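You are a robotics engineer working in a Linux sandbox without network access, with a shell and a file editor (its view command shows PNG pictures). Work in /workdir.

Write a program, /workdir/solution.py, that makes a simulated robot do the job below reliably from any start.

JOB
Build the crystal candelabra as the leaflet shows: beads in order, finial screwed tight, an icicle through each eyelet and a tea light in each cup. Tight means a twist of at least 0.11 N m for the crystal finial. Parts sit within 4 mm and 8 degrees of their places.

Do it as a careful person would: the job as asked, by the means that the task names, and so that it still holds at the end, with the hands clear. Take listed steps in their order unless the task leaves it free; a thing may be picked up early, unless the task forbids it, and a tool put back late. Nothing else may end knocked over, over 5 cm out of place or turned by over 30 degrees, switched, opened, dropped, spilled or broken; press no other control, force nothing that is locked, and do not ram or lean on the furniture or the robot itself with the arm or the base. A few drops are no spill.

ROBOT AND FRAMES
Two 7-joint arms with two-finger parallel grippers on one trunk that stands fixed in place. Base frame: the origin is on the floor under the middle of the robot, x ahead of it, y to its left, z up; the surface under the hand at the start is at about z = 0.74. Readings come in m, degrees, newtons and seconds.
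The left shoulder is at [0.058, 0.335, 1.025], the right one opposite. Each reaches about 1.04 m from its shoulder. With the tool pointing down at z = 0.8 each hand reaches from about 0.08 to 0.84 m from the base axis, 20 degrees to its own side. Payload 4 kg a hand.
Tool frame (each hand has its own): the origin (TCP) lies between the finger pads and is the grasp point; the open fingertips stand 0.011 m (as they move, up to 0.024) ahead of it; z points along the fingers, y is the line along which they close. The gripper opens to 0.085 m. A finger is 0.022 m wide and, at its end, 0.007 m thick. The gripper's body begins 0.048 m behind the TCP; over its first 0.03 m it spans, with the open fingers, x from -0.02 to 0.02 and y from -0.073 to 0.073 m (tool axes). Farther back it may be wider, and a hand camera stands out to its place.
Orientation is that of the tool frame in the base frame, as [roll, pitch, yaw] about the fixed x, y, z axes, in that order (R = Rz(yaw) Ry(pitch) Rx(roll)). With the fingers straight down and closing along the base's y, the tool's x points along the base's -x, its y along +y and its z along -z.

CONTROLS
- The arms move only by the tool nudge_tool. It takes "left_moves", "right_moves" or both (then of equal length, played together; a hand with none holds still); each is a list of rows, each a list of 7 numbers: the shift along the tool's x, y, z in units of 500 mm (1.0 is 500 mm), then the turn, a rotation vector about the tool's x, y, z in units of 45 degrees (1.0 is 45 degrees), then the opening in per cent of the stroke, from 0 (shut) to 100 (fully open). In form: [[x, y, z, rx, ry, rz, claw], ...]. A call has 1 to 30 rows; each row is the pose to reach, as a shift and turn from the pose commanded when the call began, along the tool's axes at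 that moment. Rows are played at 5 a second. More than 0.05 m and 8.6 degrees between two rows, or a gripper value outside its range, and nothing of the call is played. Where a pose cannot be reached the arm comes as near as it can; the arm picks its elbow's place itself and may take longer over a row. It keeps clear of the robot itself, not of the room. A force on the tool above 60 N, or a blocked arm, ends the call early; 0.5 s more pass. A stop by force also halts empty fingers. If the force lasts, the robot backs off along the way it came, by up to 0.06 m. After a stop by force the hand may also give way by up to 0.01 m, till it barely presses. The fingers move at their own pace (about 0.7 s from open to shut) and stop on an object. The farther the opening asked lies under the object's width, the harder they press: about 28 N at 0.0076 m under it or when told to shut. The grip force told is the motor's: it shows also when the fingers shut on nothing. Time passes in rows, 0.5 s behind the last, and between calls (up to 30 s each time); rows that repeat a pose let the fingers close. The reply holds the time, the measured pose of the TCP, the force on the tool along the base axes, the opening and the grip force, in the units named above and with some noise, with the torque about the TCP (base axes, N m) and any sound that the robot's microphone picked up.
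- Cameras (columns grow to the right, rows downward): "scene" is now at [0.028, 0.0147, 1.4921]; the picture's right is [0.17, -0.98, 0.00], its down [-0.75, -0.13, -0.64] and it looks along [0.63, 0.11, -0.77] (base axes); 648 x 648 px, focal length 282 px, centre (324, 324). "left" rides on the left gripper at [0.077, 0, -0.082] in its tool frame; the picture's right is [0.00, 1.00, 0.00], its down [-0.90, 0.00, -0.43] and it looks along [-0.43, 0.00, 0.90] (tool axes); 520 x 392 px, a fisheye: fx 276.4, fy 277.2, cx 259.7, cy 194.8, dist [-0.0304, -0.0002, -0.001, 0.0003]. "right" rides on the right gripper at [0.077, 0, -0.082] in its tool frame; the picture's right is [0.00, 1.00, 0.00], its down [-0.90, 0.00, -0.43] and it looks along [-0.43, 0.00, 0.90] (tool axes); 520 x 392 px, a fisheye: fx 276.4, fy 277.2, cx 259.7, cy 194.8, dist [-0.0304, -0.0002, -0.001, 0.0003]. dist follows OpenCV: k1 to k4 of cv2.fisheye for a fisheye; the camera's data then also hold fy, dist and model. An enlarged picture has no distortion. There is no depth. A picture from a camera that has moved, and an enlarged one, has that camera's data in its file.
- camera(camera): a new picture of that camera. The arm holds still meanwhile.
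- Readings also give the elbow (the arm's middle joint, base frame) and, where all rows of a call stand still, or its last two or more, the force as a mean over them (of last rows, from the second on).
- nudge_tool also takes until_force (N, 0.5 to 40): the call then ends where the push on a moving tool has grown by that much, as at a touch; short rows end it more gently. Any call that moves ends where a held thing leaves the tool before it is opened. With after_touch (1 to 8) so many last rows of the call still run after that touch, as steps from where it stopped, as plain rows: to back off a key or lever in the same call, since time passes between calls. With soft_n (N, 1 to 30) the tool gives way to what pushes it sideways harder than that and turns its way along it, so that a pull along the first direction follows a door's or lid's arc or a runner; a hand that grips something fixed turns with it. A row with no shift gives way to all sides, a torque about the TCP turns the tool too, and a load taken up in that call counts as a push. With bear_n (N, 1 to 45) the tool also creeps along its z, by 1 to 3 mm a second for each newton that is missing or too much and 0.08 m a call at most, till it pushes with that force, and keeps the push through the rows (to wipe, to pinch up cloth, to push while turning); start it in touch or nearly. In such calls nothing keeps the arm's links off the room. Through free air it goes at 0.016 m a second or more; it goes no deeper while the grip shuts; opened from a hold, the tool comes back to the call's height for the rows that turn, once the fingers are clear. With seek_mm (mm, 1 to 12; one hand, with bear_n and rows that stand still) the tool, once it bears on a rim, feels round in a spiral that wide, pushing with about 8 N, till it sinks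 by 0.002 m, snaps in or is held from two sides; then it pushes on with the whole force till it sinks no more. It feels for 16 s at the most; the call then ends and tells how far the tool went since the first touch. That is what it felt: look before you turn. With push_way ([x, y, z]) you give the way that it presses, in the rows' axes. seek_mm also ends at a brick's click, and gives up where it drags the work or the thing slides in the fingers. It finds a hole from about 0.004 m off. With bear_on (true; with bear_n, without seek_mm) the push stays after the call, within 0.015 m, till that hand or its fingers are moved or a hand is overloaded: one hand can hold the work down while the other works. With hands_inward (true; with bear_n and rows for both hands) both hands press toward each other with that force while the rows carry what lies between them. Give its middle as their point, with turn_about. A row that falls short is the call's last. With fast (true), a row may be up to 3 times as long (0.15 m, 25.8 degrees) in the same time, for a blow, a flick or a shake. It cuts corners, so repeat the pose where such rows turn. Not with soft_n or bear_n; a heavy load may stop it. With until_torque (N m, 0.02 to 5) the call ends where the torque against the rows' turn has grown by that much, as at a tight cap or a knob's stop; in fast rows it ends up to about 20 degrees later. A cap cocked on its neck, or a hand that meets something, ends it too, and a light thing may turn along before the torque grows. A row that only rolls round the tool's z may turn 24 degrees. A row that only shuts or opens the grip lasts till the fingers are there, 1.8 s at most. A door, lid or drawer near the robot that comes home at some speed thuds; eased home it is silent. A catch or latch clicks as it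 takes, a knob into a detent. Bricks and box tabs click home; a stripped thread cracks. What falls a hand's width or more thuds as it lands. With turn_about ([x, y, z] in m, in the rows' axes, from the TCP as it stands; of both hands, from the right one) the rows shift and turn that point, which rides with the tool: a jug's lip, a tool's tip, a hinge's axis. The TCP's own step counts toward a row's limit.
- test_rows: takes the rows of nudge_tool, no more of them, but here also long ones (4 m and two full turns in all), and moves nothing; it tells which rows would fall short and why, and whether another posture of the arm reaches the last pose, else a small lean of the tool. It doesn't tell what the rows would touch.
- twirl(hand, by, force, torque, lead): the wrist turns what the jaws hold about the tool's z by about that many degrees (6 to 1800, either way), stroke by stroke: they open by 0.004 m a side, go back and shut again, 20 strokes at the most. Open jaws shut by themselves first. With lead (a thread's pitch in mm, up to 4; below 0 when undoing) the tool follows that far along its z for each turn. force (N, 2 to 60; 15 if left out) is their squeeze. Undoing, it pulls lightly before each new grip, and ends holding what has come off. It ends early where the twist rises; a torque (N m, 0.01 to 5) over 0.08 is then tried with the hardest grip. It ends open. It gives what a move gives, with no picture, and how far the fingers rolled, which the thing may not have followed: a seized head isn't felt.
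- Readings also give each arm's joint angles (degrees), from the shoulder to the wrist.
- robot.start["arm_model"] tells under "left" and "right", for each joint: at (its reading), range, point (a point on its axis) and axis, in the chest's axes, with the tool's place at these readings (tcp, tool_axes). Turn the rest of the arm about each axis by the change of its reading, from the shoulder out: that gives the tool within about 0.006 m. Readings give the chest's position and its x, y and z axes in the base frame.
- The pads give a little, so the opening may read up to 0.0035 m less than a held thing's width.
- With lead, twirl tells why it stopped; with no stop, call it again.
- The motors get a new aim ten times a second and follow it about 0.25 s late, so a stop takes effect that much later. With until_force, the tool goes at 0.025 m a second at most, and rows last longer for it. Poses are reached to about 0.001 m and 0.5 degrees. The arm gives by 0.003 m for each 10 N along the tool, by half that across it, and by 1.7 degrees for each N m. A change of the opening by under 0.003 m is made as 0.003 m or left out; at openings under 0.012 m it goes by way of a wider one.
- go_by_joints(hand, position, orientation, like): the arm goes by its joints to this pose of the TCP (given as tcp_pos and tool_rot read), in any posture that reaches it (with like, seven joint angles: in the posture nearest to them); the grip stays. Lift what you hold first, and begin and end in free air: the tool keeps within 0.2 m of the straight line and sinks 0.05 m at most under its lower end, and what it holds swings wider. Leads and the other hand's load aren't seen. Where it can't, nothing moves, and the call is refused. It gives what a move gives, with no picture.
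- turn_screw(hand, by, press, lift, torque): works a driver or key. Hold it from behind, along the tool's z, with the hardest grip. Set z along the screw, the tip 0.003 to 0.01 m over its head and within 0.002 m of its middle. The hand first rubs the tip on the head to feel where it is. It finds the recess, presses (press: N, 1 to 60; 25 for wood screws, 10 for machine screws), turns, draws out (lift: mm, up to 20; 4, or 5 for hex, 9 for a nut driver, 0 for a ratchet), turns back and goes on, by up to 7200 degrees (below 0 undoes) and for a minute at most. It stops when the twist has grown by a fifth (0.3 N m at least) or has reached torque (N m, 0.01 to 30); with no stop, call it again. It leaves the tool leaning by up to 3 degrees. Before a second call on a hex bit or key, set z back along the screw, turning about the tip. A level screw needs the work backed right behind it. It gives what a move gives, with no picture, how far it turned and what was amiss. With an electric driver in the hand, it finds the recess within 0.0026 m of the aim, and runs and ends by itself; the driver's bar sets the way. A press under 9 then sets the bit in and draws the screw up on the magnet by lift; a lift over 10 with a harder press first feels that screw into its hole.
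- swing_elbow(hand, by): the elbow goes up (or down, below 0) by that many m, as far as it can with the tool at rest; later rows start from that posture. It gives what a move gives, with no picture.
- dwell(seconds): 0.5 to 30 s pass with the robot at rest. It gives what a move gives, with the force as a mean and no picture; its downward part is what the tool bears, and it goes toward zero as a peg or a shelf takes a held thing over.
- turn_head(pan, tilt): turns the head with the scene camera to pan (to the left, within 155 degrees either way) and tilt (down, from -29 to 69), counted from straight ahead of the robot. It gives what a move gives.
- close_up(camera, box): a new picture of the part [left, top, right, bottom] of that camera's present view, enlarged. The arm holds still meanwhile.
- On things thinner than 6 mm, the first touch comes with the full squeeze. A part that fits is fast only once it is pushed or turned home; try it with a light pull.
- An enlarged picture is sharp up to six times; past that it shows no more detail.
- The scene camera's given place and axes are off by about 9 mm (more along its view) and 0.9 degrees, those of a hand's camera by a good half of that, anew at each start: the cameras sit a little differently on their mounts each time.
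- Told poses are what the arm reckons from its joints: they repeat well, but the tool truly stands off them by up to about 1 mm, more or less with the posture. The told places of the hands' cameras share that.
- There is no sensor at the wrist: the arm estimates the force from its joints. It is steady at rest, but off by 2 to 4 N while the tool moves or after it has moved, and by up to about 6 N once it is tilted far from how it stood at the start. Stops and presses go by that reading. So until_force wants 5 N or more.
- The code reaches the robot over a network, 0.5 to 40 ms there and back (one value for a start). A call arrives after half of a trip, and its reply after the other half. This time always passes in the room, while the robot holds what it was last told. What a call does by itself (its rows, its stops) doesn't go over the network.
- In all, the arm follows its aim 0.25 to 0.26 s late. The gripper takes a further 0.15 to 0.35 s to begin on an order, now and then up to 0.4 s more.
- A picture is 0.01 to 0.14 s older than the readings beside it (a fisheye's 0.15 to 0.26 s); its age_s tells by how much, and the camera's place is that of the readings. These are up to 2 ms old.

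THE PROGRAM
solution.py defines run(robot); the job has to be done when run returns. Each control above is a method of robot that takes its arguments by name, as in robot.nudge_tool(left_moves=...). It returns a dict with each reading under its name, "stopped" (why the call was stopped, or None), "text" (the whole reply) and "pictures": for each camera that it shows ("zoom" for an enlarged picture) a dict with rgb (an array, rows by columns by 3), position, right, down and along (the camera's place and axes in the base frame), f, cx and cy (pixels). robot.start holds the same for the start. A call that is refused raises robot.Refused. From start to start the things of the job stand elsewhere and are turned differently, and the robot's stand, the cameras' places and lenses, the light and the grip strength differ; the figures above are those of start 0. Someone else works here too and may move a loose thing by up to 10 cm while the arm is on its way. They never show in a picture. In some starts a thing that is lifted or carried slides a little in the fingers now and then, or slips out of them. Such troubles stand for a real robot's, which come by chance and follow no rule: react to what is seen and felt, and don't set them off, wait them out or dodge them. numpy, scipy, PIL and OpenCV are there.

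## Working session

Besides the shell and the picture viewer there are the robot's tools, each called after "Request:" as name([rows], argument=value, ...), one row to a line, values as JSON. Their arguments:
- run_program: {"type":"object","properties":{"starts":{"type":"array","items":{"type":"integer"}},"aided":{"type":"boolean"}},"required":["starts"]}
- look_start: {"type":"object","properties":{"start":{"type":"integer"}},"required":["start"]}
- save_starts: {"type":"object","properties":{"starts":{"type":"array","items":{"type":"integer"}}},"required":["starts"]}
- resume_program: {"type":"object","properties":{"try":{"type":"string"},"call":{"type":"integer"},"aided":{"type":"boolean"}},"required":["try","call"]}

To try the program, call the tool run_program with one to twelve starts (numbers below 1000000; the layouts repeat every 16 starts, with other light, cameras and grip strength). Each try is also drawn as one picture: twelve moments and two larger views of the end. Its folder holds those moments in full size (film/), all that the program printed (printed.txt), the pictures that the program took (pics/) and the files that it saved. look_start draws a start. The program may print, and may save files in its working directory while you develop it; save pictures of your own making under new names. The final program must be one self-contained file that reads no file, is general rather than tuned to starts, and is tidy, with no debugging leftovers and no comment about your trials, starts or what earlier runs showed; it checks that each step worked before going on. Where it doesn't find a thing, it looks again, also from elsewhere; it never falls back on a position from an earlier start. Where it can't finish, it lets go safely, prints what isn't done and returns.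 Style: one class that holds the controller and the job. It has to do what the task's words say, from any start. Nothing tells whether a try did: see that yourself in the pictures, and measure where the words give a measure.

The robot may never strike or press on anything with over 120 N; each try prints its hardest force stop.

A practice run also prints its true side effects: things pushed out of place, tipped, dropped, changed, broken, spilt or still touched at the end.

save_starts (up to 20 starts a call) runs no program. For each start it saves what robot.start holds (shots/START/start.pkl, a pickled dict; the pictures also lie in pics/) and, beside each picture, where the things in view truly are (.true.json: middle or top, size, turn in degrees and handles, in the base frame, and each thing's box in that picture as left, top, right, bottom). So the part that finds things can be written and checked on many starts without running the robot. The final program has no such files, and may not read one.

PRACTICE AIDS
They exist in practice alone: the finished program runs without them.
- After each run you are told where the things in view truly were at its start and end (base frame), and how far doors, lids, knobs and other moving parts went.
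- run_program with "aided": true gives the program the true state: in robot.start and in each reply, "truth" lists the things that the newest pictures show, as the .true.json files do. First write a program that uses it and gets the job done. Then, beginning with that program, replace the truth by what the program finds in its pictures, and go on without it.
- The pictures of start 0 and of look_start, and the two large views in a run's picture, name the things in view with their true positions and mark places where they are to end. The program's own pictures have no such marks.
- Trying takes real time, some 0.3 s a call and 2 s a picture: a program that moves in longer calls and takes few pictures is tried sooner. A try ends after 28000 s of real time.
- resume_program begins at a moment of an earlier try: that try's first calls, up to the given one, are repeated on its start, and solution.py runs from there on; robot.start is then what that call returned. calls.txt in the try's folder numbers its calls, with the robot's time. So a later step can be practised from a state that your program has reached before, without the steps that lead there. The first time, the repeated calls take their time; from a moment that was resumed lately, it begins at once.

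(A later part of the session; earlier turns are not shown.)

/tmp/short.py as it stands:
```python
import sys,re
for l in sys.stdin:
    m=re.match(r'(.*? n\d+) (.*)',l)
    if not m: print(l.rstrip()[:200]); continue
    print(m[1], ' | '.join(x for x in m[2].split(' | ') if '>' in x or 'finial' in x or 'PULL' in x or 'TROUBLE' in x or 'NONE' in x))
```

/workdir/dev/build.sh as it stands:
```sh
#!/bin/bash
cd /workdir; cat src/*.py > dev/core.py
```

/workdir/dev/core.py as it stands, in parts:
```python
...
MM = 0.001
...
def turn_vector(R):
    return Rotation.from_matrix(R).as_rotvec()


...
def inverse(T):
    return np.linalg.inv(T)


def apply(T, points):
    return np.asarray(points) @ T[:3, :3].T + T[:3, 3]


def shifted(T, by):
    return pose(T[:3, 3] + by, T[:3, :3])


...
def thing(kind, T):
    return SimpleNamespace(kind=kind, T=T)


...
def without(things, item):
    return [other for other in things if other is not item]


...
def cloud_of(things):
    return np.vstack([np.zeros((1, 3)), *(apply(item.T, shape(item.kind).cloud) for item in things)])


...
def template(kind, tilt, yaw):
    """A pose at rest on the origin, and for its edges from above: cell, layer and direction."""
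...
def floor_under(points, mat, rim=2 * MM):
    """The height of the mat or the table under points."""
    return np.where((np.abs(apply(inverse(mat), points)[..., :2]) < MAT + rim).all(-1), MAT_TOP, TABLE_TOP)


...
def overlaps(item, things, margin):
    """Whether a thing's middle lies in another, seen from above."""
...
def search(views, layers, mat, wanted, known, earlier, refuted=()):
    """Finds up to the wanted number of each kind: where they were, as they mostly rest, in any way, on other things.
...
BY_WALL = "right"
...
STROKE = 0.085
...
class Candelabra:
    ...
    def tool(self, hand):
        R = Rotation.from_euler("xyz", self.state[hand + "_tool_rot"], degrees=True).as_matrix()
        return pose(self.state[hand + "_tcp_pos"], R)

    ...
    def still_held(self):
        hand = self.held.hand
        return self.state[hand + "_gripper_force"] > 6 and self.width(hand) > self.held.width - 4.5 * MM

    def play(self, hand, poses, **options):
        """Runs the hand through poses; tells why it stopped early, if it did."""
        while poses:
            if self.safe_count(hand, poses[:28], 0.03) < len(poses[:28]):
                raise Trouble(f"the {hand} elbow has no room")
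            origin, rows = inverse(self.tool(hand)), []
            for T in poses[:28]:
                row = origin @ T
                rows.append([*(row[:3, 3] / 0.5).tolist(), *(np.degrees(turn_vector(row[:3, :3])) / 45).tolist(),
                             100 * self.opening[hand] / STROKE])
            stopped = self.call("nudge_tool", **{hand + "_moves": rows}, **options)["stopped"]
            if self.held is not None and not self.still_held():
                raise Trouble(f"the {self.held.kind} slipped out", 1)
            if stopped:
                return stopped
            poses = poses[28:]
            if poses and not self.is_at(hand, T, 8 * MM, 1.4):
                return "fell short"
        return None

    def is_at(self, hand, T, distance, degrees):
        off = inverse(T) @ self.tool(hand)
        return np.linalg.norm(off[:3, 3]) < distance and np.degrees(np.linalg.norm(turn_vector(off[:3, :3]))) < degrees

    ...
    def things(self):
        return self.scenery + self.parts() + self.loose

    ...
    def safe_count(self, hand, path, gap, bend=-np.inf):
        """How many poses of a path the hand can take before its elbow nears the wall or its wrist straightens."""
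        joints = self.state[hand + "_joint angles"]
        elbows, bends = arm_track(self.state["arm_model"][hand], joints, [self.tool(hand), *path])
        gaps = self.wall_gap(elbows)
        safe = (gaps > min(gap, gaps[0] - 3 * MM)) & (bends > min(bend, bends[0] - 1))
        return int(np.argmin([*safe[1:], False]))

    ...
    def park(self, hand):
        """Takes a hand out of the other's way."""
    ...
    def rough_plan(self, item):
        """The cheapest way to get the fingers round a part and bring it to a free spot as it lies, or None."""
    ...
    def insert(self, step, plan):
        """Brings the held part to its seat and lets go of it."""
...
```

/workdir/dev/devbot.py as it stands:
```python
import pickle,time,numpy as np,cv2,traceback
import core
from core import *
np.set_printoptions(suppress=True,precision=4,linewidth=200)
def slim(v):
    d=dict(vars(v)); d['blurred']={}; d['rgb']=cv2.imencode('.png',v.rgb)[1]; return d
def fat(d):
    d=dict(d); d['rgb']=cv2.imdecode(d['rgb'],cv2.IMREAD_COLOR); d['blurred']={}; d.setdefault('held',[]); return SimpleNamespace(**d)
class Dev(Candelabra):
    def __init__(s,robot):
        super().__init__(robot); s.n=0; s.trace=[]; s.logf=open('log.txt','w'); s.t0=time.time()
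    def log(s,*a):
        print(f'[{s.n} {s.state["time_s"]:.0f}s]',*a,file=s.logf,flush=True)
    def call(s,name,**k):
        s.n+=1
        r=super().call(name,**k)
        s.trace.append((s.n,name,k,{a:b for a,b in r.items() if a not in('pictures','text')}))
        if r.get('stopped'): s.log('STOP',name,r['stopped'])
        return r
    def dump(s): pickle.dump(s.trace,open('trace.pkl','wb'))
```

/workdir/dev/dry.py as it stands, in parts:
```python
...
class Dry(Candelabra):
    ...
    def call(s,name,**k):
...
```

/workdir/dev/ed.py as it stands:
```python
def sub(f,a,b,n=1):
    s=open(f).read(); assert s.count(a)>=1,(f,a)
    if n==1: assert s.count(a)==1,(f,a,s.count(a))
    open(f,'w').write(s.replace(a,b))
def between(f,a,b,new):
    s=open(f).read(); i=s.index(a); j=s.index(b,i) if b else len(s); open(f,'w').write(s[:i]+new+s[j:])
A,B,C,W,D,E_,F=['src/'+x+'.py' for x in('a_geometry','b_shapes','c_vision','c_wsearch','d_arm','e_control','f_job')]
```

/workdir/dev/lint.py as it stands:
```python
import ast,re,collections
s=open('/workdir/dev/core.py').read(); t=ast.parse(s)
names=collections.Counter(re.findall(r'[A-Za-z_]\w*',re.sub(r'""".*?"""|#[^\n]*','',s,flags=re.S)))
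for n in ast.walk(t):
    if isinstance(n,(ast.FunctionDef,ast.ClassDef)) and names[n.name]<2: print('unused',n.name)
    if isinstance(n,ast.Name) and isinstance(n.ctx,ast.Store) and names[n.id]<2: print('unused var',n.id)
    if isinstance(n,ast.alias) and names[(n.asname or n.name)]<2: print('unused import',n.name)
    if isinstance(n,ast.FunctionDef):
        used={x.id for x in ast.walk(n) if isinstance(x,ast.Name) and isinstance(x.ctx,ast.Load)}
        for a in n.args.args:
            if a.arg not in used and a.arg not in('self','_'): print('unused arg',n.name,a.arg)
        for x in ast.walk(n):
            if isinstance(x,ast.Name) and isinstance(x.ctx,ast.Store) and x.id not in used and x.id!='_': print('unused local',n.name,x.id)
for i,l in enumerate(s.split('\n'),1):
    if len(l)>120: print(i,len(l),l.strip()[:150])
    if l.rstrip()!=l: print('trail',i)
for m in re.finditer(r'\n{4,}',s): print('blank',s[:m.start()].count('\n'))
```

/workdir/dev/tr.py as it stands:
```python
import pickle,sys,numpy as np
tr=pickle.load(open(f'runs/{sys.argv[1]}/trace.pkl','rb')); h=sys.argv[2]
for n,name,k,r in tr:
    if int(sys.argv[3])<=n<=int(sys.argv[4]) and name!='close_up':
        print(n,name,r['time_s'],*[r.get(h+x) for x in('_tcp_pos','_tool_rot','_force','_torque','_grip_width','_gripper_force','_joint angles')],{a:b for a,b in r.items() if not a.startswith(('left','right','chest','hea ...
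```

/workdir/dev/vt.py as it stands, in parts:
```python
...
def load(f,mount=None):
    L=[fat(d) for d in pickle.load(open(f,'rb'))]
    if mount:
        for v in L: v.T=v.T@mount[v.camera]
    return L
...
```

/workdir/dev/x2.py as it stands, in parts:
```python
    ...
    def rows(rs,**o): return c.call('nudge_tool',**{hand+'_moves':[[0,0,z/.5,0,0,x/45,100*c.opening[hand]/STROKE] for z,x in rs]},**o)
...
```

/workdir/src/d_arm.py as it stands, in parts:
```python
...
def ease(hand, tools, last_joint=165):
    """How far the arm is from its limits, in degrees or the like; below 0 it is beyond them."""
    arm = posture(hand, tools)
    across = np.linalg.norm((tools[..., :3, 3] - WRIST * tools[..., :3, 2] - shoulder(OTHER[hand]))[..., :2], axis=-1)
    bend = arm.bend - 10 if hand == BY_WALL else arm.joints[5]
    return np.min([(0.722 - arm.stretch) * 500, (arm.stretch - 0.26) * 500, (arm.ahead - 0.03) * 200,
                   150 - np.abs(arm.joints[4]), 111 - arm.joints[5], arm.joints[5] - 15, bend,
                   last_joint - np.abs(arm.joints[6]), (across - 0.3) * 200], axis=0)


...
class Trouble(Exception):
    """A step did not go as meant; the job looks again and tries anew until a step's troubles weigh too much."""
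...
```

```bash
cd /workdir && for s in 74 80 78 84 83; do echo == $s; grep -v "fit \|world" runs/029_start$s/log.txt | grep -B4 "slipped" | grep -v "STEP\|HEARD\|measured" | cut -c1-140; done; python dev/tr.py 029_start74 left 784 800 | cut -c1-210
```

```text
== 74
[781 1212s] take light [0.435 0.243 0.767] tilt 0 seat left -24 3.8
[800 1243s] PRINT Looking again: the light slipped out
== 80
[156 152s]  took pitch 24 lift -3.5 lean 24,24 drop 10 w 0.0333 F 23.9
[157 155s] PRINT Looking again: the bead slipped out
--
[830 1143s] take cup [ 0.739 -0.277  0.765] tilt 33 seat right -24 1.5
[841 1165s]  took pitch -24 lift 0 lean 9,24 drop 0 w 0.0452 F 24.0
[842 1166s] PRINT Looking again: the cup slipped out
--
[1011 1353s]  lower left -0.6 off [0.4 0.1] [1.1, -2.3, 4.8]
[1017 1359s] take cup [ 0.74  -0.286  0.765] tilt 32 seat right -24 1.2
[1027 1378s] PRINT Looking again: the cup slipped out
== 78
[152 153s]  took pitch 24 lift -3.5 lean 24,24 drop 10 w 0.0326 F 22.0
[153 155s] PRINT Looking again: the bead slipped out
== 84
[199 233s]  took pitch 0 lift 0 lean 0,0 drop 52 w 0.0275 F 27.8
[200 235s] PRINT Looking again: the spacer slipped out
== 83
[243 297s] take crown [0.652 0.395 0.758] tilt 1 seat left 0 0.9
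[254 316s] PRINT Looking again: the crown slipped out
784 nudge_tool 1221.9 [0.4233, 0.2842, 0.8703] [-169.4, 18.9, -148.3] [-1.6, 1.1, -0.3] [-0.15, -0.21, 0.11] 0.052 0.0 [1.7, 14.6, -10.8, 136.7, 44.3, 11.0, 96.0] {}
785 nudge_tool 1222.7 [0.4224, 0.2874, 0.8673] [-172.4, 21.5, -155.5] [-0.9, 1.6, 0.2] [-0.18, -0.13, 0.11] 0.052 0.0 [8.6, 14.6, -3.7, 138.2, 53.8, 9.0, 92.8] {}
786 swing_elbow 1223.5 [0.4225, 0.2875, 0.8674] [-172.4, 21.5, -155.5] [-1.3, 1.5, 0.4] [-0.09, -0.08, 0.12] 0.052 0.1 [8.8, 14.6, -3.7, 138.2, 53.8, 9.1, 92.7] {}
787 nudge_tool 1224.2 [0.4203, 0.289, 0.8636] [-176.2, 23.0, -163.0] [-1.2, 1.4, 0.4] [-0.11, -0.1, 0.11] 0.052 0.2 [15.0, 15.0, 2.3, 139.3, 62.8, 8.2, 89.7] {}
788 swing_elbow 1225.0 [0.4204, 0.289, 0.8639] [-176.2, 23.0, -162.9] [-1.4, 1.3, 0.5] [-0.1, -0.12, 0.1] 0.052 0.1 [15.0, 14.9, 2.3, 139.3, 62.7, 8.3, 89.7] {}
789 nudge_tool 1225.9 [0.4189, 0.2913, 0.8589] [179.8, 24.0, -170.8] [-0.6, 2.0, 0.9] [-0.24, 0.01, 0.04] 0.052 0.0 [22.9, 15.9, 10.6, 140.5, 75.9, 6.4, 83.0] {}
790 go_by_joints 1228.1 [0.4186, 0.2916, 0.8584] [179.8, 23.7, -170.7] [-1.0, 2.2, -1.0] [-0.36, -0.11, -0.13] 0.052 0.1 [-5.7, 18.0, -23.9, 139.4, 83.6, 17.3, 75.0] {}
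791 nudge_tool 1229.7 [0.41, 0.292, 0.8597] [179.7, 24.2, -170.8] [-0.5, 2.3, 0.5] [-0.49, -0.07, 0.0] 0.052 0.0 [-4.9, 16.9, -23.6, 141.2, 87.1, 17.2, 70.7] {}
793 nudge_tool 1231.6 [0.4084, 0.2382, 0.86] [-179.8, 24.1, -170.5] [-1.2, 2.1, 0.2] [-0.46, 0.12, 0.03] 0.052 0.0 [3.6, 19.0, -27.8, 138.2, 79.4, 23.5, 67.8] {}
795 nudge_tool 1234.5 [0.4098, 0.2395, 0.8603] [-179.8, 24.2, -172.4] [-0.9, 1.8, 0.2] [-0.25, 0.08, -0.12] 0.052 0.1 [2.6, 18.8, -27.5, 138.5, 80.7, 22.2, 69.2] {}
796 nudge_tool 1237.8 [0.4337, 0.2435, 0.8036] [-179.8, 24.0, -172.9] [-1.4, 1.5, 0.5] [-0.23, -0.22, 0.05] 0.052 0.0 [1.7, 32.1, -26.9, 138.4, 110.5, 27.0, 43.0] {}
798 nudge_tool 1239.8 [0.4341, 0.2426, 0.7849] [179.6, 23.8, -172.7] [-0.3, 0.9, 0.0] [-0.11, 0.0, 0.18] 0.052 0.0 [1.9, 36.5, -27.9, 138.4, 114.7, 31.0, 38.0] {}
799 nudge_tool 1241.3 [0.4341, 0.2426, 0.785] [179.6, 23.9, -172.7] [-0.2, 0.6, 0.6] [-0.09, 0.01, 0.2] 0.0369 8.2 [1.9, 36.5, -27.9, 138.4, 114.7, 31.0, 38.0] {}
800 nudge_tool 1243.1 [0.4145, 0.24, 0.8504] [179.8, 24.1, -172.7] [-1.3, 2.4, -0.5] [-0.33, -0.14, -0.09] 0.032 0.0 [4.3, 20.9, -25.6, 138.4, 85.7, 22.4, 64.6] {'stopped': 'stopped in row 7 (left hand): the he
```

```bash
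cd /workdir && cat > /tmp/gf.py <<'E'
import pickle,glob,numpy as np
R=[]
for f in sorted(glob.glob('/workdir/runs/02[12389]*/trace.pkl')):
    tr=[t for t in pickle.load(open(f,'rb')) if t[1]=='nudge_tool']
    for p,a,b in zip(tr,tr[1:],tr[2:]):
        h='left' if 'left_moves' in a[2] else 'right'; rows=a[2][h+'_moves']
        if len(rows)==3 and np.abs(np.array(rows)[:,:6]).max()<1e-6 and a[3][h+'_grip_width']<p[3][h+'_grip_width']-.003 and h+'_moves' in b[2] and b[2][h+'_moves'][-1][2]<-.05:
            R.append((a[3][h+'_gripper_force'],b[3][h+'_gripper_force'],a[3][h+'_grip_width'],b[3][h+'_grip_width'],round(a[3]['time_s']-p[3]['time_s'],1),bool(b[3]['stopped']),f.split('/')[-2],a[0]))
print(len(R),np.percentile([r[0] for r in R],[1,5,25,50]))
for r in sorted(R)[:12]: print(r)
print('slips'); 
for r in R:
    if r[5]: print(r)
E
python /tmp/gf.py
```

```text
674 [ 8.973 12.5   18.1   20.3  ]
(7.7, 7.5, 0.0369, 0.0369, 1.6, False, '029_start74', 900)
(7.9, 8.6, 0.0369, 0.0369, 1.7, False, '029_start74', 766)
(8.0, 7.7, 0.0369, 0.0369, 1.7, False, '029_start74', 718)
(8.1, 7.7, 0.0369, 0.0369, 1.7, False, '029_start74', 742)
(8.2, 0.0, 0.0369, 0.032, 1.5, True, '029_start74', 799)
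(8.8, 9.2, 0.0363, 0.0363, 1.5, False, '029_start83', 892)
(8.9, 9.2, 0.0363, 0.0363, 2.0, False, '029_start83', 868)
(9.0, 9.6, 0.0363, 0.0363, 1.5, False, '029_start83', 843)
(9.9, 10.0, 0.0367, 0.0367, 1.7, False, '028_start2003', 1189)
(9.9, 10.5, 0.0371, 0.0371, 1.7, False, '028_start2003', 1351)
(10.1, 10.3, 0.0367, 0.0367, 1.5, False, '021_start26', 984)
(10.1, 10.7, 0.0367, 0.0367, 1.7, False, '028_start2003', 1484)
slips
(19.1, 0.0, 0.0488, 0.0432, 1.7, True, '021_start26', 126)
(32.3, 0.0, 0.0264, 0.0199, 1.7, True, '022_start32', 504)
(20.3, 0.0, 0.0428, 0.0373, 1.8, True, '023_start50', 204)
(19.9, 0.0, 0.026, 0.0208, 1.8, True, '023_start55', 334)
(10.3, 0.1, 0.0364, 0.032, 1.5, True, '028_start2003', 1213)
(28.2, 0.0, 0.0441, 0.0353, 1.7, True, '028_start2009', 579)
(28.8, 0.0, 0.0276, 0.0199, 2.2, True, '028_start2009', 812)
(21.2, 0.4, 0.0267, 0.0224, 1.5, True, '028_start2010', 304)
(25.3, 0.0, 0.0261, 0.0205, 1.5, True, '028_start2010', 589)
(25.9, 0.1, 0.0152, 0.0079, 2.0, True, '028_start2010', 1632)
(8.2, 0.0, 0.0369, 0.032, 1.5, True, '029_start74', 799)
(18.3, 0.0, 0.0261, 0.0207, 2.0, True, '029_start83', 253)
```

```bash
cd /workdir && cat > /tmp/gf2.py <<'E'
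import pickle,glob,numpy as np,collections
G={"foot":48.5,"spacer":27.6,"bead":32.5,"ball":42.8,"cr/fin":26,"icicle":14.4,"cup":45,"light":37.8}
for f in sorted(glob.glob('/workdir/runs/02[12389]*/trace.pkl')):
    tr=[t for t in pickle.load(open(f,'rb')) if t[1]=='nudge_tool']; R=collections.defaultdict(list)
    for p,a,b in zip(tr,tr[1:],tr[2:]):
        h='left' if 'left_moves' in a[2] else 'right'; rows=a[2][h+'_moves']
        if len(rows)==3 and np.abs(np.array(rows)[:,:6]).max()<1e-6 and a[3][h+'_grip_width']<p[3][h+'_grip_width']-.003 and h+'_moves' in b[2] and b[2][h+'_moves'][-1][2]<-.05:
            k=[k for k,v in G.items() if abs(v-5.5-rows[0][6]*.85)<.01]
            if k: R[k[0]+h[0]].append((a[3][h+'_gripper_force'],a[3][h+'_grip_width']*1e3))
    print(f.split('/')[-2][4:].ljust(9),' '.join(f'{k}:{np.min(v,0)[0]:.0f}-{np.max(v,0)[0]:.0f}/{np.median(v,0)[1]:.1f}' for k,v in sorted(R.items()) if k[:3] in('lig','ici','cup','bea')))
E
python /tmp/gf2.py
```

```text
start19   beadr:40-41/34.0 cupr:25-33/45.7 iciclel:27-32/15.5 icicler:31-32/15.5 lightl:19-20/37.0 lightr:20-22/37.0
start21   beadr:24-25/33.6 cupr:23-26/46.2 iciclel:22-26/16.0 lightl:13-16/36.8 lightr:13-13/36.4
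start22   beadr:20-24/33.3 cupl:24-25/46.2 cupr:20-21/45.4 iciclel:22-24/15.3 icicler:22-22/15.0 lightl:12-14/36.5 lightr:13-15/36.4
start24   beadr:16-22/33.5 cupl:17-17/45.1 cupr:17-22/46.4 iciclel:15-18/15.1 lightl:11-14/36.7 lightr:13-13/36.7
start26   beadr:19-19/33.9 cupl:18-18/46.1 cupr:18-20/46.1 iciclel:19-21/15.6 lightr:10-12/36.7
start29   beadr:20-21/33.1 cupl:20-20/46.2 cupr:20-20/45.5 iciclel:19-24/15.5 icicler:20-20/15.5 lightl:13-13/36.6 lightr:13-16/36.6
start32   beadr:36-37/33.7 iciclel:38-38/15.6 lightl:22-23/37.0
start33   beadr:35-42/33.0 iciclel:26-42/15.5 icicler:26-26/15.8
start36   beadl:29-29/33.8 beadr:23-23/33.1
start41   beadl:19-19/33.6 beadr:19-19/33.3 iciclel:16-20/15.9 icicler:16-16/15.3
start42   beadr:21-21/33.9
start43   beadl:20-20/32.7 beadr:21-21/33.4 iciclel:18-21/15.6
start50   beadl:21-21/33.1 beadr:21-21/33.7 cupl:20-20/46.1 cupr:20-20/45.3 iciclel:20-21/15.4 icicler:20-23/15.8 lightl:13-14/36.7 lightr:14-14/36.7
start51   beadr:35-40/32.8 cupr:32-41/45.9 iciclel:42-42/15.8 icicler:42-42/15.2 lightl:22-23/36.7 lightr:22-23/36.4
start55   beadr:20-27/33.6 cupr:20-26/46.4 iciclel:20-22/15.6 icicler:19-19/14.8 lightl:14-16/36.8 lightr:13-13/36.8
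start60   beadr:26-27/33.9 cupl:21-26/45.7 cupr:26-26/46.2 iciclel:25-29/15.9 lightl:15-17/36.6 lightr:15-15/36.3
start62   beadr:20-23/33.8 cupl:20-20/46.1 cupr:17-22/46.1 iciclel:19-23/15.4 lightl:11-13/36.8
start63   beadr:23-23/33.1 cupl:23-23/45.9 cupr:23-23/46.2 iciclel:22-27/16.0 icicler:26-26/16.0 lightl:14-15/36.4 lightr:15-15/36.7
start2003 beadl:16-16/33.8 beadr:16-16/33.8 cupl:17-17/46.4 cupr:16-16/46.0 iciclel:16-16/15.8 icicler:15-17/15.5 lightl:10-10/36.7 lightr:10-11/36.4
start2009 beadr:28-29/33.8 cupr:21-29/45.5 iciclel:22-32/15.6 icicler:27-32/15.9 lightl:17-18/36.7
start2010 beadr:26-34/33.5 cupl:34-34/46.5 cupr:34-35/46.7 iciclel:25-32/15.2 lightl:16-21/37.0
start2011 beadl:19-19/33.3 beadr:19-19/33.5 cupr:19-21/46.3 iciclel:18-22/15.6 icicler:17-17/15.1 lightl:12-14/36.9 lightr:11-13/36.9
start2013 beadr:33-33/33.6 cupr:26-33/46.2 iciclel:21-34/15.7 icicler:34-34/16.0 lightl:18-21/36.6 lightr:19-19/36.5
start68   beadr:18-19/33.2 cupl:19-19/45.2 cupr:18-19/45.4 iciclel:17-21/15.6 lightl:11-12/36.8
start71   beadr:24-25/33.2 cupr:24-25/46.5 iciclel:16-25/15.4 icicler:17-25/15.9 lightl:15-16/36.8 lightr:14-14/36.8
start74   beadr:20-20/33.3 cupl:21-21/46.3 cupr:20-21/44.7 iciclel:12-21/15.4 lightl:8-8/36.9 lightr:8-8/36.9
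start78   beadr:22-23/33.6 cupl:22-22/46.4 cupr:22-22/45.1 iciclel:21-22/15.4 lightl:13-15/36.6
start80   beadr:24-32/33.3 cupr:24-32/45.6 iciclel:29-29/15.8 lightl:16-19/36.7 lightr:15-15/36.4
start83   beadr:19-19/33.2 cupr:18-19/46.2 iciclel:16-16/16.0 icicler:16-18/15.4 lightl:9-12/36.3 lightr:9-11/36.5
start84   beadr:27-35/33.2 cupl:35-35/46.4 cupr:28-28/45.6 iciclel:24-27/15.1 lightl:17-21/36.5
```

```bash
cd /workdir && python - <<'E'
import sys; sys.path.insert(0,'dev')
from ed import *
sub(E_,'"_gripper_force"] > 6 and','"_gripper_force"] > 3 and')
E
bash dev/build.sh; cat > /tmp/sl.py <<'E'
import sys,re; sys.path.insert(0,'/workdir/dev')
from devbot import *
import glob
nr=0
for d in sorted(glob.glob('/workdir/runs/0[123]*_start*')):
    try: log=open(d+'/log.txt').read(); tr=pickle.load(open(d+'/trace.pkl','rb')); ck=pickle.load(open(sorted(glob.glob(d+'/ck*.pkl'))[0],'rb'))
    except Exception: continue
    nr+=1; mat=ck['mat']; b=ck['built'][0].T[:3,3]; by={t[0]:t for t in tr}
    for m in re.finditer(r'\[(\d+) (\d+)s\] PRINT.* the (\w+) slipped out',log):
        n=int(m[1]); t=by[n]; h='left' if 'left_moves' in t[2] else 'right'
        g=next(by[i] for i in range(n,0,-1) if i in by and h+'_moves' in by[i][2] and len(by[i][2][h+'_moves'])==3 and np.abs(np.array(by[i][2][h+'_moves'])[:,:6]).max()<1e-6)
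        p=np.array(t[3][h+'_tcp_pos']); p0=np.array(g[3][h+'_tcp_pos'])
        nx=re.search(r'take '+m[3]+r' \[([^\]]*)\] tilt (\d+)',log[m.end():]); f=lambda v:(mat[:3,:3].T@(v-b)*1e3).round().astype(int)
        took=len(re.findall(r' took pitch',log[:m.start()]))
        print(d[14:].ljust(14),m[3].ljust(6),f'#{took} dt {t[3]["time_s"]-g[3]["time_s"]:.1f} dist {np.linalg.norm(p-p0):.2f}','from',f(p0)[:2],'at',f(p),'next',nx and (f(np.array(nx[1].split(),float))[:2].tolist(),nx[2]),'OK' if 'is built' in log else 'no')
print(nr)
E
python /tmp/sl.py
```

```text
018_start12    finial #10 dt 1.9 dist 0.08 from [   6 -257] at [   1 -218   95] next ([5, -248], '82') no
018_start3     bead   #2 dt 1.2 dist 0.04 from [-135  101] at [-129  107   68] next ([-144, 92], '0') no
018_start3     bead   #2 dt 1.5 dist 0.06 from [-151  101] at [-161  115   89] next ([-148, 99], '0') no
018_start3     spacer #3 dt 1.8 dist 0.08 from [  59 -273] at [  58 -273  106] next ([60, -273], '0') no
019_start3     cup    #71 dt 2.1 dist 0.08 from [  31 -165] at [  32 -165  122] next None no
021_start26    foot   #0 dt 1.4 dist 0.04 from [ 119 -136] at [ 112 -152   62] next ([123, -130], '0') no
021_start26    cup    #16 dt 5.8 dist 0.26 from [ -15 -180] at [-10 -90 291] next ([-163, -179], '0') no
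022_start32    finial #11 dt 1.4 dist 0.04 from [  82 -243] at [  82 -229   63] next ([84, -256], '89') no
022_start33    foot   #1 dt 55.2 dist 0.27 from [  51 -209] at [  5 -22 208] next ([113, -57], '0') no
022_start36    bead   #3 dt 5.7 dist 0.24 from [  24 -205] at [  17 -133  253] next ([12, -124], '0') no
022_start36    spacer #5 dt 10.3 dist 0.21 from [108 -64] at [ -1   0 192] next ([-101, -19], '0') no
022_start41    bead   #2 dt 3.8 dist 0.29 from [ 118 -419] at [  61 -178  170] next ([75, -100], '0') no
023_start50    ball   #3 dt 1.6 dist 0.06 from [  85 -299] at [  77 -294   98] next ([89, -300], '0') OK
023_start50    cup    #14 dt 3.3 dist 0.21 from [  66 -377] at [  54 -375  250] next ([-155, -51], '0') OK
023_start51    finial #9 dt 1.8 dist 0.08 from [-177  118] at [-177  118  119] next ([-178, 119], '0') OK
023_start55    finial #7 dt 1.9 dist 0.08 from [ -36 -240] at [ -19 -238  112] next ([-29, -241], '85') OK
023_start62    crown  #6 dt 3.5 dist 0.22 from [  1 319] at [  2 319 252] next ([6, 318], '0') OK
023_start62    light  #20 dt 4.5 dist 0.24 from [-30 194] at [ 25 113 251] next ([4, 178], '0') OK
028_start2003  light  #21 dt 9.8 dist 0.13 from [-211  463] at [-87 447  48] next ([-114, 188], '0') OK
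028_start2003  light  #23 dt 1.8 dist 0.08 from [-220  275] at [-214  274  114] next ([-212, 287], '20') OK
028_start2009  spacer #4 dt 3.8 dist 0.23 from [138 -65] at [111 -78 251] next ([116, -73], '0') OK
028_start2009  ball   #5 dt 1.6 dist 0.05 from [ 204 -264] at [ 201 -268   70] next ([208, -261], '0') OK
028_start2009  finial #10 dt 1.6 dist 0.07 from [  85 -150] at [  84 -150  109] next ([85, -151], '0') OK
028_start2009  light  #29 dt 4.6 dist 0.27 from [ 41 288] at [ 17 195 291] next ([27, 224], '0') OK
028_start2010  spacer #3 dt 2.1 dist 0.08 from [-87 -10] at [-87 -10 106] next ([-88, -8], '10') OK
028_start2010  finial #9 dt 1.7 dist 0.07 from [ -14 -378] at [ -13 -379  101] next ([-14, -377], '89') OK
028_start2010  finial #10 dt 1.7 dist 0.07 from [  26 -309] at [ -13 -334   86] next ([2, -346], '85') OK
028_start2010  finial #10 dt 2.2 dist 0.07 from [  26 -309] at [ -13 -334   86] next ([2, -346], '85') OK
028_start2010  icicle #17 dt 1.8 dist 0.08 from [  3 239] at [ -5 204  98] next ([-9, 247], '84') OK
029_start74    light  #21 dt 1.8 dist 0.07 from [-94  82] at [-114   84  103] next ([-102, 82], '0') OK
029_start78    bead   #2 dt 3.6 dist 0.22 from [  33 -106] at [  45 -127  253] next ([38, -116], '0') OK
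029_start80    bead   #2 dt 3.9 dist 0.31 from [  72 -355] at [ 38 -98 189] next ([-157, -116], '0') OK
029_start80    cup    #17 dt 3.0 dist 0.10 from [ 136 -348] at [ 123 -317  126] next ([-23, -172], '0') OK
029_start80    cup    #20 dt 1.7 dist 0.08 from [ 137 -353] at [ 127 -354  116] next ([144, -354], '31') OK
029_start83    crown  #5 dt 1.8 dist 0.08 from [ 10 395] at [ 10 395 112] next ([11, 394], '1') OK
029_start84    spacer #4 dt 3.8 dist 0.22 from [110 -65] at [ 14 -40 218] next ([50, -48], '0') OK
46
```

```bash
cd /workdir && python - <<'E'
import sys; sys.path.insert(0,'dev')
from ed import *
sub(D,"    bend = arm.bend - 10 if hand == BY_WALL else arm.joints[5]\n","    bend = np.minimum(arm.joints[5], arm.bend + 5) if hand == BY_WALL else arm.joints[5]\n")
sub(D,"arm.joints[5] - 15, bend,","bend - 15,")
between(E_,"        while poses:\n            if self.safe_count","    def is_at(",'''        while poses:
            part, poses = poses[:28], poses[28:]
            if self.safe_count(hand, part, 0.04) < len(part):
                self.call("swing_elbow", hand=hand, by=0.2)
                if self.safe_count(hand, part, 0.025) < len(part):
                    raise Trouble(f"the {hand} elbow has no room")
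            rows = [[*(row[:3, 3] / 0.5).tolist(), *(np.degrees(turn_vector(row[:3, :3])) / 45).tolist(),
                     100 * self.opening[hand] / STROKE] for row in inverse(self.tool(hand)) @ part]
            stopped = self.call("nudge_tool", **{hand + "_moves": rows}, **options)["stopped"]
            if self.held is not None and not self.still_held():
                raise Trouble(f"the {self.held.kind} slipped out", 1)
            if stopped:
                return stopped
            if poses and not self.is_at(hand, part[-1], 8 * MM, 1.4):
                return "fell short"
        return None

''')
E
bash dev/build.sh; python dev/lint.py; python dev/dry.py 3 | python /tmp/short.py; sed -n 1,60p src/b_shapes.py; python - <<'E'
import glob,cv2,numpy as np
fs=sorted(glob.glob('/tmp/fail_*.png'),key=lambda f:-__import__('os').path.getmtime(f))[:4]
ims=[cv2.imread(f) for f in fs]; print(fs)
cv2.imwrite('/tmp/f4.jpg',cv2.resize(np.vstack([np.hstack(ims[:2]),np.hstack(ims[2:])]),None,fx=.7,fy=.7))
E
```

```text
unused Candelabra
unused run
3 cpu 39 robot 953s calls 494 gap 0.076 fixes 210 j17 n24 >foot:r0 2.1 | >finial@92:r-90(2,2) 2.1 | >finial@92:r-45(47,45) 6.0 | finial:r0 2.0 | >light@19:l-24(5,24) 2.5

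# ------------------------------------------------------------------------ shapes
# A piece has edge samples (point, tangent, normals of the two faces, sharpness) and
# a solid that hides what is behind it.  Edges of sharpness 0 show only as an outline,
# those of sharpness 2 also through the thing's own glass.

def lathe(profile, at=(0, 0), step=1.5):
    """A body of revolution; its profile (radius, height, sharp) runs up the outside."""
    profile = np.array(profile, float)
    rz = profile[:, :2]
    sides = np.roll(rz, -1, 0) - rz
    normals = unit(sides[:, ::-1] * [1, -1])

    def spun(pair, phi):
        return np.c_[pair[0] * np.cos(phi), pair[0] * np.sin(phi), np.full(len(phi), pair[1])]

    edges = []
    for i, (radius, _, sharp) in enumerate(profile):
        if radius > 0.8:
            phi = np.linspace(0, 2 * np.pi, max(8, int(2 * np.pi * radius / step)), endpoint=False)
            edges.append(np.c_[spun(rz[i], phi), spun((1, 0), phi + np.pi / 2), spun(normals[i - 1], phi),
                               spun(normals[i], phi), np.full(len(phi), sharp)])
        if normals[i, 0] > 0.05 and radius < 40:
            phi, half = np.linspace(0, 2 * np.pi, 40, endpoint=False), np.pi / 40
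            count = max(1, round(np.linalg.norm(sides[i]) / step))
            for share in (np.arange(count) + 0.5) / count:
                edges.append(np.c_[spun(rz[i] + share * sides[i], phi), spun(unit(sides[i]), phi),
                                   spun(normals[i], phi - half), spun(normals[i], phi + half), 0 * phi])
    edges = np.vstack(edges)
    edges[:, :3] = (edges[:, :3] + [*at, 0]) * MM
    radius, low, high = rz[:, 0].max(), rz[:, 1].min(), rz[:, 1].max()
    section = np.zeros((int((high - low) * 4) + 3, int(radius * 6) + 3), np.uint8)
    cv2.fillPoly(section, [np.round((rz - [0, low]) * 4 + [0, 1]).astype(np.int32)], 1)
    solid = SimpleNamespace(origin=np.array([*at, low]) * MM, section=cv2.erode(section, np.ones((3, 3))) > 0,
                            low=np.array([-radius, -radius, 0]) * MM,
                            high=np.array([radius, radius, high - low]) * MM)
    return edges, solid


def block(x, y, z, sharp=1, step=1.5, hollow=False):
    """A box between the given limits, or with hollow the mouth of a square hole."""
    limits = np.array([x, y, z], float)
    edges = []
    for along in range(3):
        a, b = (along + 1) % 3, (along + 2) % 3
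        count = max(2, round(np.ptp(limits[along]) / step))
        for i, j in product((0, 1), repeat=2):
            if hollow and (along == 2 or (i if a == 2 else j) == 0):
                continue
            rows = np.zeros((count, 13))
            rows[:, along] = limits[along, 0] + np.ptp(limits[along]) * (np.arange(count) + 0.5) / count
            rows[:, [a, b, 3 + along, 6 + a, 9 + b, 12]] = limits[a, i], limits[b, j], 1, 2 * i - 1, 2 * j - 1, sharp
            edges.append(rows)
    edges = np.vstack(edges)
    edges[:, :3] *= MM
    low, high = limits[:, 0] + 0.3, limits[:, 1] - 0.3
    return edges, None if hollow else SimpleNamespace(origin=np.zeros(3), section=None, low=low * MM, high=high * MM)


def square(half, z, **options):
['/tmp/fail_10_6.png', '/tmp/fail_3_6.png', '/tmp/fail_0_7.png', '/tmp/fail_0_6.png']
```

View /tmp/f4.jpg

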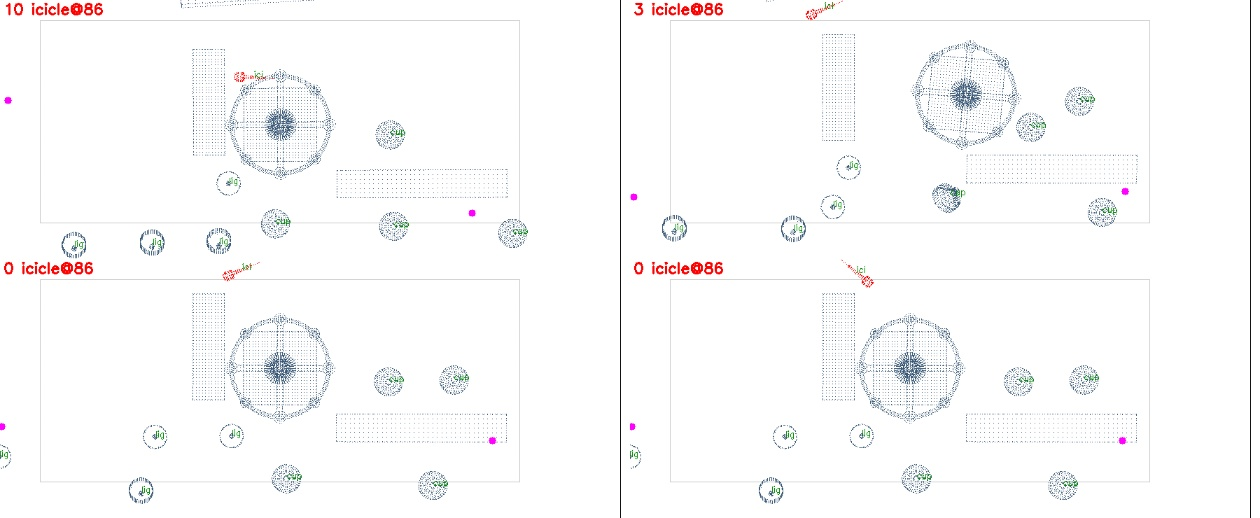

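```bash
cd /workdir && sed -n 60,185p src/b_shapes.py
```

```text
def square(half, z, **options):
    return block((-half, half), (-half, half), z, **options)


def around(radius, first):
    return [radius * about_z(first + 90 * i)[:2, 0] for i in range(4)]


def mirrored(lower, height):
    return lower + [(radius, height - z, sharp) for radius, z, sharp in lower[::-1]]


SPIKE = 48 * MM
SOCKETS, EYELETS = around(77.5, 0), around(77.5, 45)
PROFILES = {
    "foot": [(6.2, 0, 1), (25, 0, 1), (25, 8, 1), (11, 26, 1), (7.2, 26, 1), (6.2, 25, 1)],
    "spacer": mirrored([(6.2, 1, 1), (7.2, 0, 1), (13, 0, 1), (14, 1, 1)], 10),
    "bead": mirrored([(6.2, 0.8, 1), (7, 0, 0), (9.5, 0, 0), (14.5, 4.5, 0), (16.5, 10.6, 0)], 28),
    "ball": mirrored([(6.2, 0, 1), (11.5, 0, 0), (18.5, 5.7, 0), (21.7, 14.4, 0)], 38),
    "finial": [(0, 12, 0), (3.2, 12, 0), (3.2, 1, 1), (4.2, 0, 1), (11, 0, 1), (11, 14, 2), (8.7, 14, 0),
               (13.5, 21, 0), (13.6, 31.5, 0), (0.9, 51.5, 1), (0, 51.5, 0)],
    "icicle": [(0, 0, 0), (0.65, 0, 0), (1.27, 10, 0), (3.3, 48, 0), (6.4, 48, 0), (7.2, 49, 0), (7.2, 59, 0),
               (4, 63, 0), (0, 63, 0)],
    "cup": [(0, 0, 0), (3.7, 0, 0), (5, 2, 0), (5, 13, 0), (9, 13, 1), (9, 19, 2), (22.5, 22, 0), (22.5, 25, 2),
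            (22.5, 35, 2), (21, 35, 0), (20, 34, 1), (20, 25, 0), (0, 25, 0)],
    "light": [(0, 0, 0), (18.2, 0, 1), (18.9, 0.8, 0), (18.9, 17.8, 1), (17.2, 18, 1), (2, 18, 0), (2, 21, 0),
              (4, 26, 0), (2.5, 33, 0), (0.4, 39, 0), (0, 39, 0)],
    "socket": [(5.3, 0, 0), (9.7, 0, 1), (9.7, 15, 1), (6.6, 15, 1), (5.3, 13.7, 1)],
    "eyelet": [(4.2, 0, 0), (8.2, 0, 1), (8.2, 8, 1), (5.3, 8, 1), (4.2, 6.9, 1)],
    "hoop": [(77.5 + 3.2 * np.sin(a), 4 - 3.2 * np.cos(a), 0) for a in np.arange(12) * np.pi / 6],
    "stud": [(0, 169, 0), (2.75, 169, 0), (2.9, 181.5, 0), (1.8, 183, 1), (0, 183, 0)],
}
BLOCKS = {"mat": ((-160, 160), (-380, 380), (-8, 0)), "leaflet": ((0, 6), (-210, 210), (0, 310)),
          "icicle rack": ((-84, 84), (-25, 25), (0, 56)), "cup rack": ((-22, 22), (-135, 135), (0, 20))}


def pieces_of(kind):
    if kind in BLOCKS:
        return [block(*BLOCKS[kind], step=4)]
    if kind == "base":
        return [square(58, (0, 12.5), step=3), square(4, (12.5, 166)),
                lathe(PROFILES["stud"], step=0.7)]
    if kind == "crown":
        return ([square(13, (0, 18)), square(5.3, (17, 18), hollow=True), square(4.3, (16, 17), hollow=True),
                 block((-68, 68), (-4.5, 4.5), (0, 8), step=3), block((-4.5, 4.5), (-68, 68), (0, 8), step=3),
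                 lathe(PROFILES["hoop"], step=3)]
                + [lathe(PROFILES["socket"], at) for at in SOCKETS]
                + [lathe(PROFILES["eyelet"], at) for at in EYELETS])
    return [lathe(PROFILES[kind])]


def box_surface(low, high, step):
    axes = [np.linspace(a, b, int((b - a) / step) + 2) for a, b in zip(low, high)]
    points = np.stack(np.meshgrid(*axes), axis=-1).reshape(-1, 3)
    return points[((points == low) | (points == high)).any(1)]


@lru_cache(None)
def shape(kind):
    pieces = pieces_of(kind)
    edges, solids = np.vstack([edges for edges, _ in pieces]), [solid for _, solid in pieces if solid]
    faces = [box_surface(solid.low, solid.high, max(5 * MM, (solid.high - solid.low).max() / 36))
             for solid in solids if solid.section is None]
    points = np.vstack([edges[:, :3], *faces])
    centre = (points.min(0) + points.max(0)) / 2
    cloud = points[np.unique(np.round(points / (3 * MM)), axis=0, return_index=True)[1]]
    return SimpleNamespace(edges=edges, solids=solids, cloud=cloud, centre=centre,
                           radius=np.linalg.norm(points - centre, axis=1).max(), height=points[:, 2].max(),
                           width=np.hypot(points[:, 0], points[:, 1]).max())


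def thing(kind, T):
    return SimpleNamespace(kind=kind, T=T)


def middle(item):
    return apply(item.T, shape(item.kind).centre)


def without(things, item):
    return [other for other in things if other is not item]


def among(item, things):
    return any(other is item for other in things)


def cloud_of(things):
    return np.vstack([np.zeros((1, 3)), *(apply(item.T, shape(item.kind).cloud) for item in things)])


def tilt_of(item):
    return angle(item.T[:3, 2], UP)


def hangs(item):
    return item.kind == "icicle" and tilt_of(item) < 30


def stood_up(item):
    """A nearly upright thing set quite upright about its middle."""
    return thing(item.kind, turned(item.T, swing(item.T[:3, 2], UP), middle(item)))


def fingertip(width):
    """How far the fingertips stand ahead of the TCP at this opening."""
    return 24.3 * MM - 57 * MM + np.sqrt((57 * MM) ** 2 - (width / 2 - 5.5 * MM) ** 2)


@lru_cache(None)
def hand_boxes(width):
    """The hand as boxes (low and high corner) in the tool frame; the first two are the pads."""
    w, tip = width / 2 / MM, fingertip(width) / MM
    finger = [((-11, w, tip - 38), (11, w + 7, tip)),
              ((-8, w, tip - 42), (8, w + 14, tip - 6)),
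              ((-16, w, tip - 56), (16, w + 32, tip - 39)),
              ((-20, min(w, 20), -94), (20, max(w + 32, 58), tip - 50)),
              ((-20, 0, -94), (20, 74, tip - 78))]
    boxes = []
    for (x0, y0, z0), (x1, y1, z1) in finger:
        boxes += [((x0, y0, z0), (x1, y1, z1)), ((x0, -y1, z0), (x1, -y0, z1))]
    boxes += [((-20, -44, -102), (20, 44, -48)), ((-38, -38, -330), (38, 38, -100)),
              ((-58, -19, -123), (-30, 19, -83)), ((63, -15, -117), (100, 15, -80)),
              ((30, -8, -130), (70, 8, -102)), ((30, -54, -172), (82, 54, -138))]
    return np.array(boxes, float) * MM
```

```bash
cd /workdir && grep -n -A8 "^def floor_under\|^def cloud_of\|^def leaflet_in" src/*.py | cut -d- -f3- | cut -c1-140; cat > /tmp/map.py <<'E'
import sys; sys.path.insert(0,'/workdir/dev')
from dry import *
core.print=lambda *a:None
n=int(sys.argv[1]); kind,t=sys.argv[2].split('@'); t=int(t); c=Dry(n); c.out=[]; c.park('right'); c.park('left'); st=next(s for s in STEPS if s.kind==kind)
for s in STEPS[:st.number-1]:
    c.loose=without(c.loose,next(i for i in c.loose if i.kind==s.kind)); c.built[s.number]=thing(s.kind,c.built[s.host].T@s.T)
c.loose=[i for i in c.loose if i.kind!=kind]; rng=np.random.default_rng(0); tree=cKDTree(cloud_of(c.things())); b=apply(inverse(c.mat),c.built[0].T[:3,3])
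print('leaflet',apply(inverse(c.mat),cloud_of(c.scenery[:1])[1:]).min(0).round(2),apply(inverse(c.mat),cloud_of(c.scenery[:1])[1:]).max(0).round(2))
for x in np.arange(.21,-.13,-.03):
    row=''
    for y in np.arange(b[1]+.21,b[1]-.16,-.03):
        p=apply(c.mat,[x,y,0]); p[2]=floor_under(p,c.mat); r='#'
        for _ in range(8):
            it=thing(kind,shifted(template(kind,t,int(rng.uniform(0,360)))[0],p))
            if tree.query(cloud_of([it])[1:])[0].min()>.003 and not overlaps(it,c.things(),.003):
                c.loose.append(it); r='.' if c.rough_plan(it) else 'X'; c.loose.pop(); break
        row+=r+' '
    print(f'{x:5.2f}',row,flush=True)
E
python /tmp/map.py 0 icicle@86 & python /tmp/map.py 0 light@0 > /tmp/m2.txt; wait; cat /tmp/m2.txt
```

```text
src/b_shapes.py:147:def cloud_of(things):
    return np.vstack([np.zeros((1, 3)), *(apply(item.T, shape(item.kind).cloud) for item in things)])


def tilt_of(item):
    return angle(item.T[:3, 2], UP)


def hangs(item):

src/c_wsearch.py:191:def floor_under(points, mat, rim=2 * MM):
    """The height of the mat or the table under points."""
    return np.where((np.abs(apply(inverse(mat), points)[..., :2]) < MAT + rim).all(-1), MAT_TOP, TABLE_TOP)


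def hovering(item, mat):
    """How far a thing is over the mat or the table; the mat's edge is given the benefit of the doubt."""
    points = cloud_of([item])[1:]
    return np.clip(0, *((points[:, 2] - floor_under(points, mat, rim)).min() for rim in (3 * MM, -3 * MM)))

src/c_wsearch.py:286:def leaflet_in(points, mat, views):
    """The leaning leaflet behind the mat, from points in space, in a list that is empty if there is none."""
    lean = np.radians(30)
    x, y, z = apply(inverse(mat), points).T
    keep = (x > MAT[0]) & (x < 0.45) & (np.abs(y + 0.05) < 0.42) & (z > 0.012) & (z < 0.27)
    foot, y = (x - (z + MAT_TOP - TABLE_TOP) * np.tan(lean))[keep], y[keep]
    if len(y) < 60:
        return []
    line = [np.median(foot), 0]
leaflet [ 0.21 -0.3  -0.01] [0.38 0.13 0.27]
 0.21 . . . # # # # # # # # # # 
 0.18 . . . X . . . . . . . X X 
 0.15 . . . # . . . . . . . . X 
 0.12 . . # # # X X X X X X X X 
 0.09 . . X # # X X # X X X X X 
 0.06 . . X # # # # # # # X X X 
 0.03 . X # # # # # # # # X X X 
 0.00 . . X # # # # # # # X X X 
-0.03 . . . # # # # # # # X X X 
-0.06 . . . . X X X X X . # # # 
-0.09 # # . . # # . . . . # # # 
-0.12 . . . . . . . . . . . X X 
leaflet [ 0.21 -0.3  -0.01] [0.38 0.13 0.27]
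 0.21 . . . # # # # # # # # # # 
 0.18 . . . . . . X X . . . . . 
 0.15 . . # # # X X . . . . . . 
 0.12 . . # # # X X X . . . . . 
 0.09 . . # # # # # # # # . . . 
 0.06 . . # # # # # # # # . . . 
 0.03 . . # # # # # # # # . . . 
 0.00 . . # # # # # # # # . . . 
-0.03 . . # # # # # # # # X . . 
-0.06 . . . . . . . . . X # # # 
-0.09 . . . . . . . . . . # # # 
-0.12 . . . . . . . . . . . . . 
```

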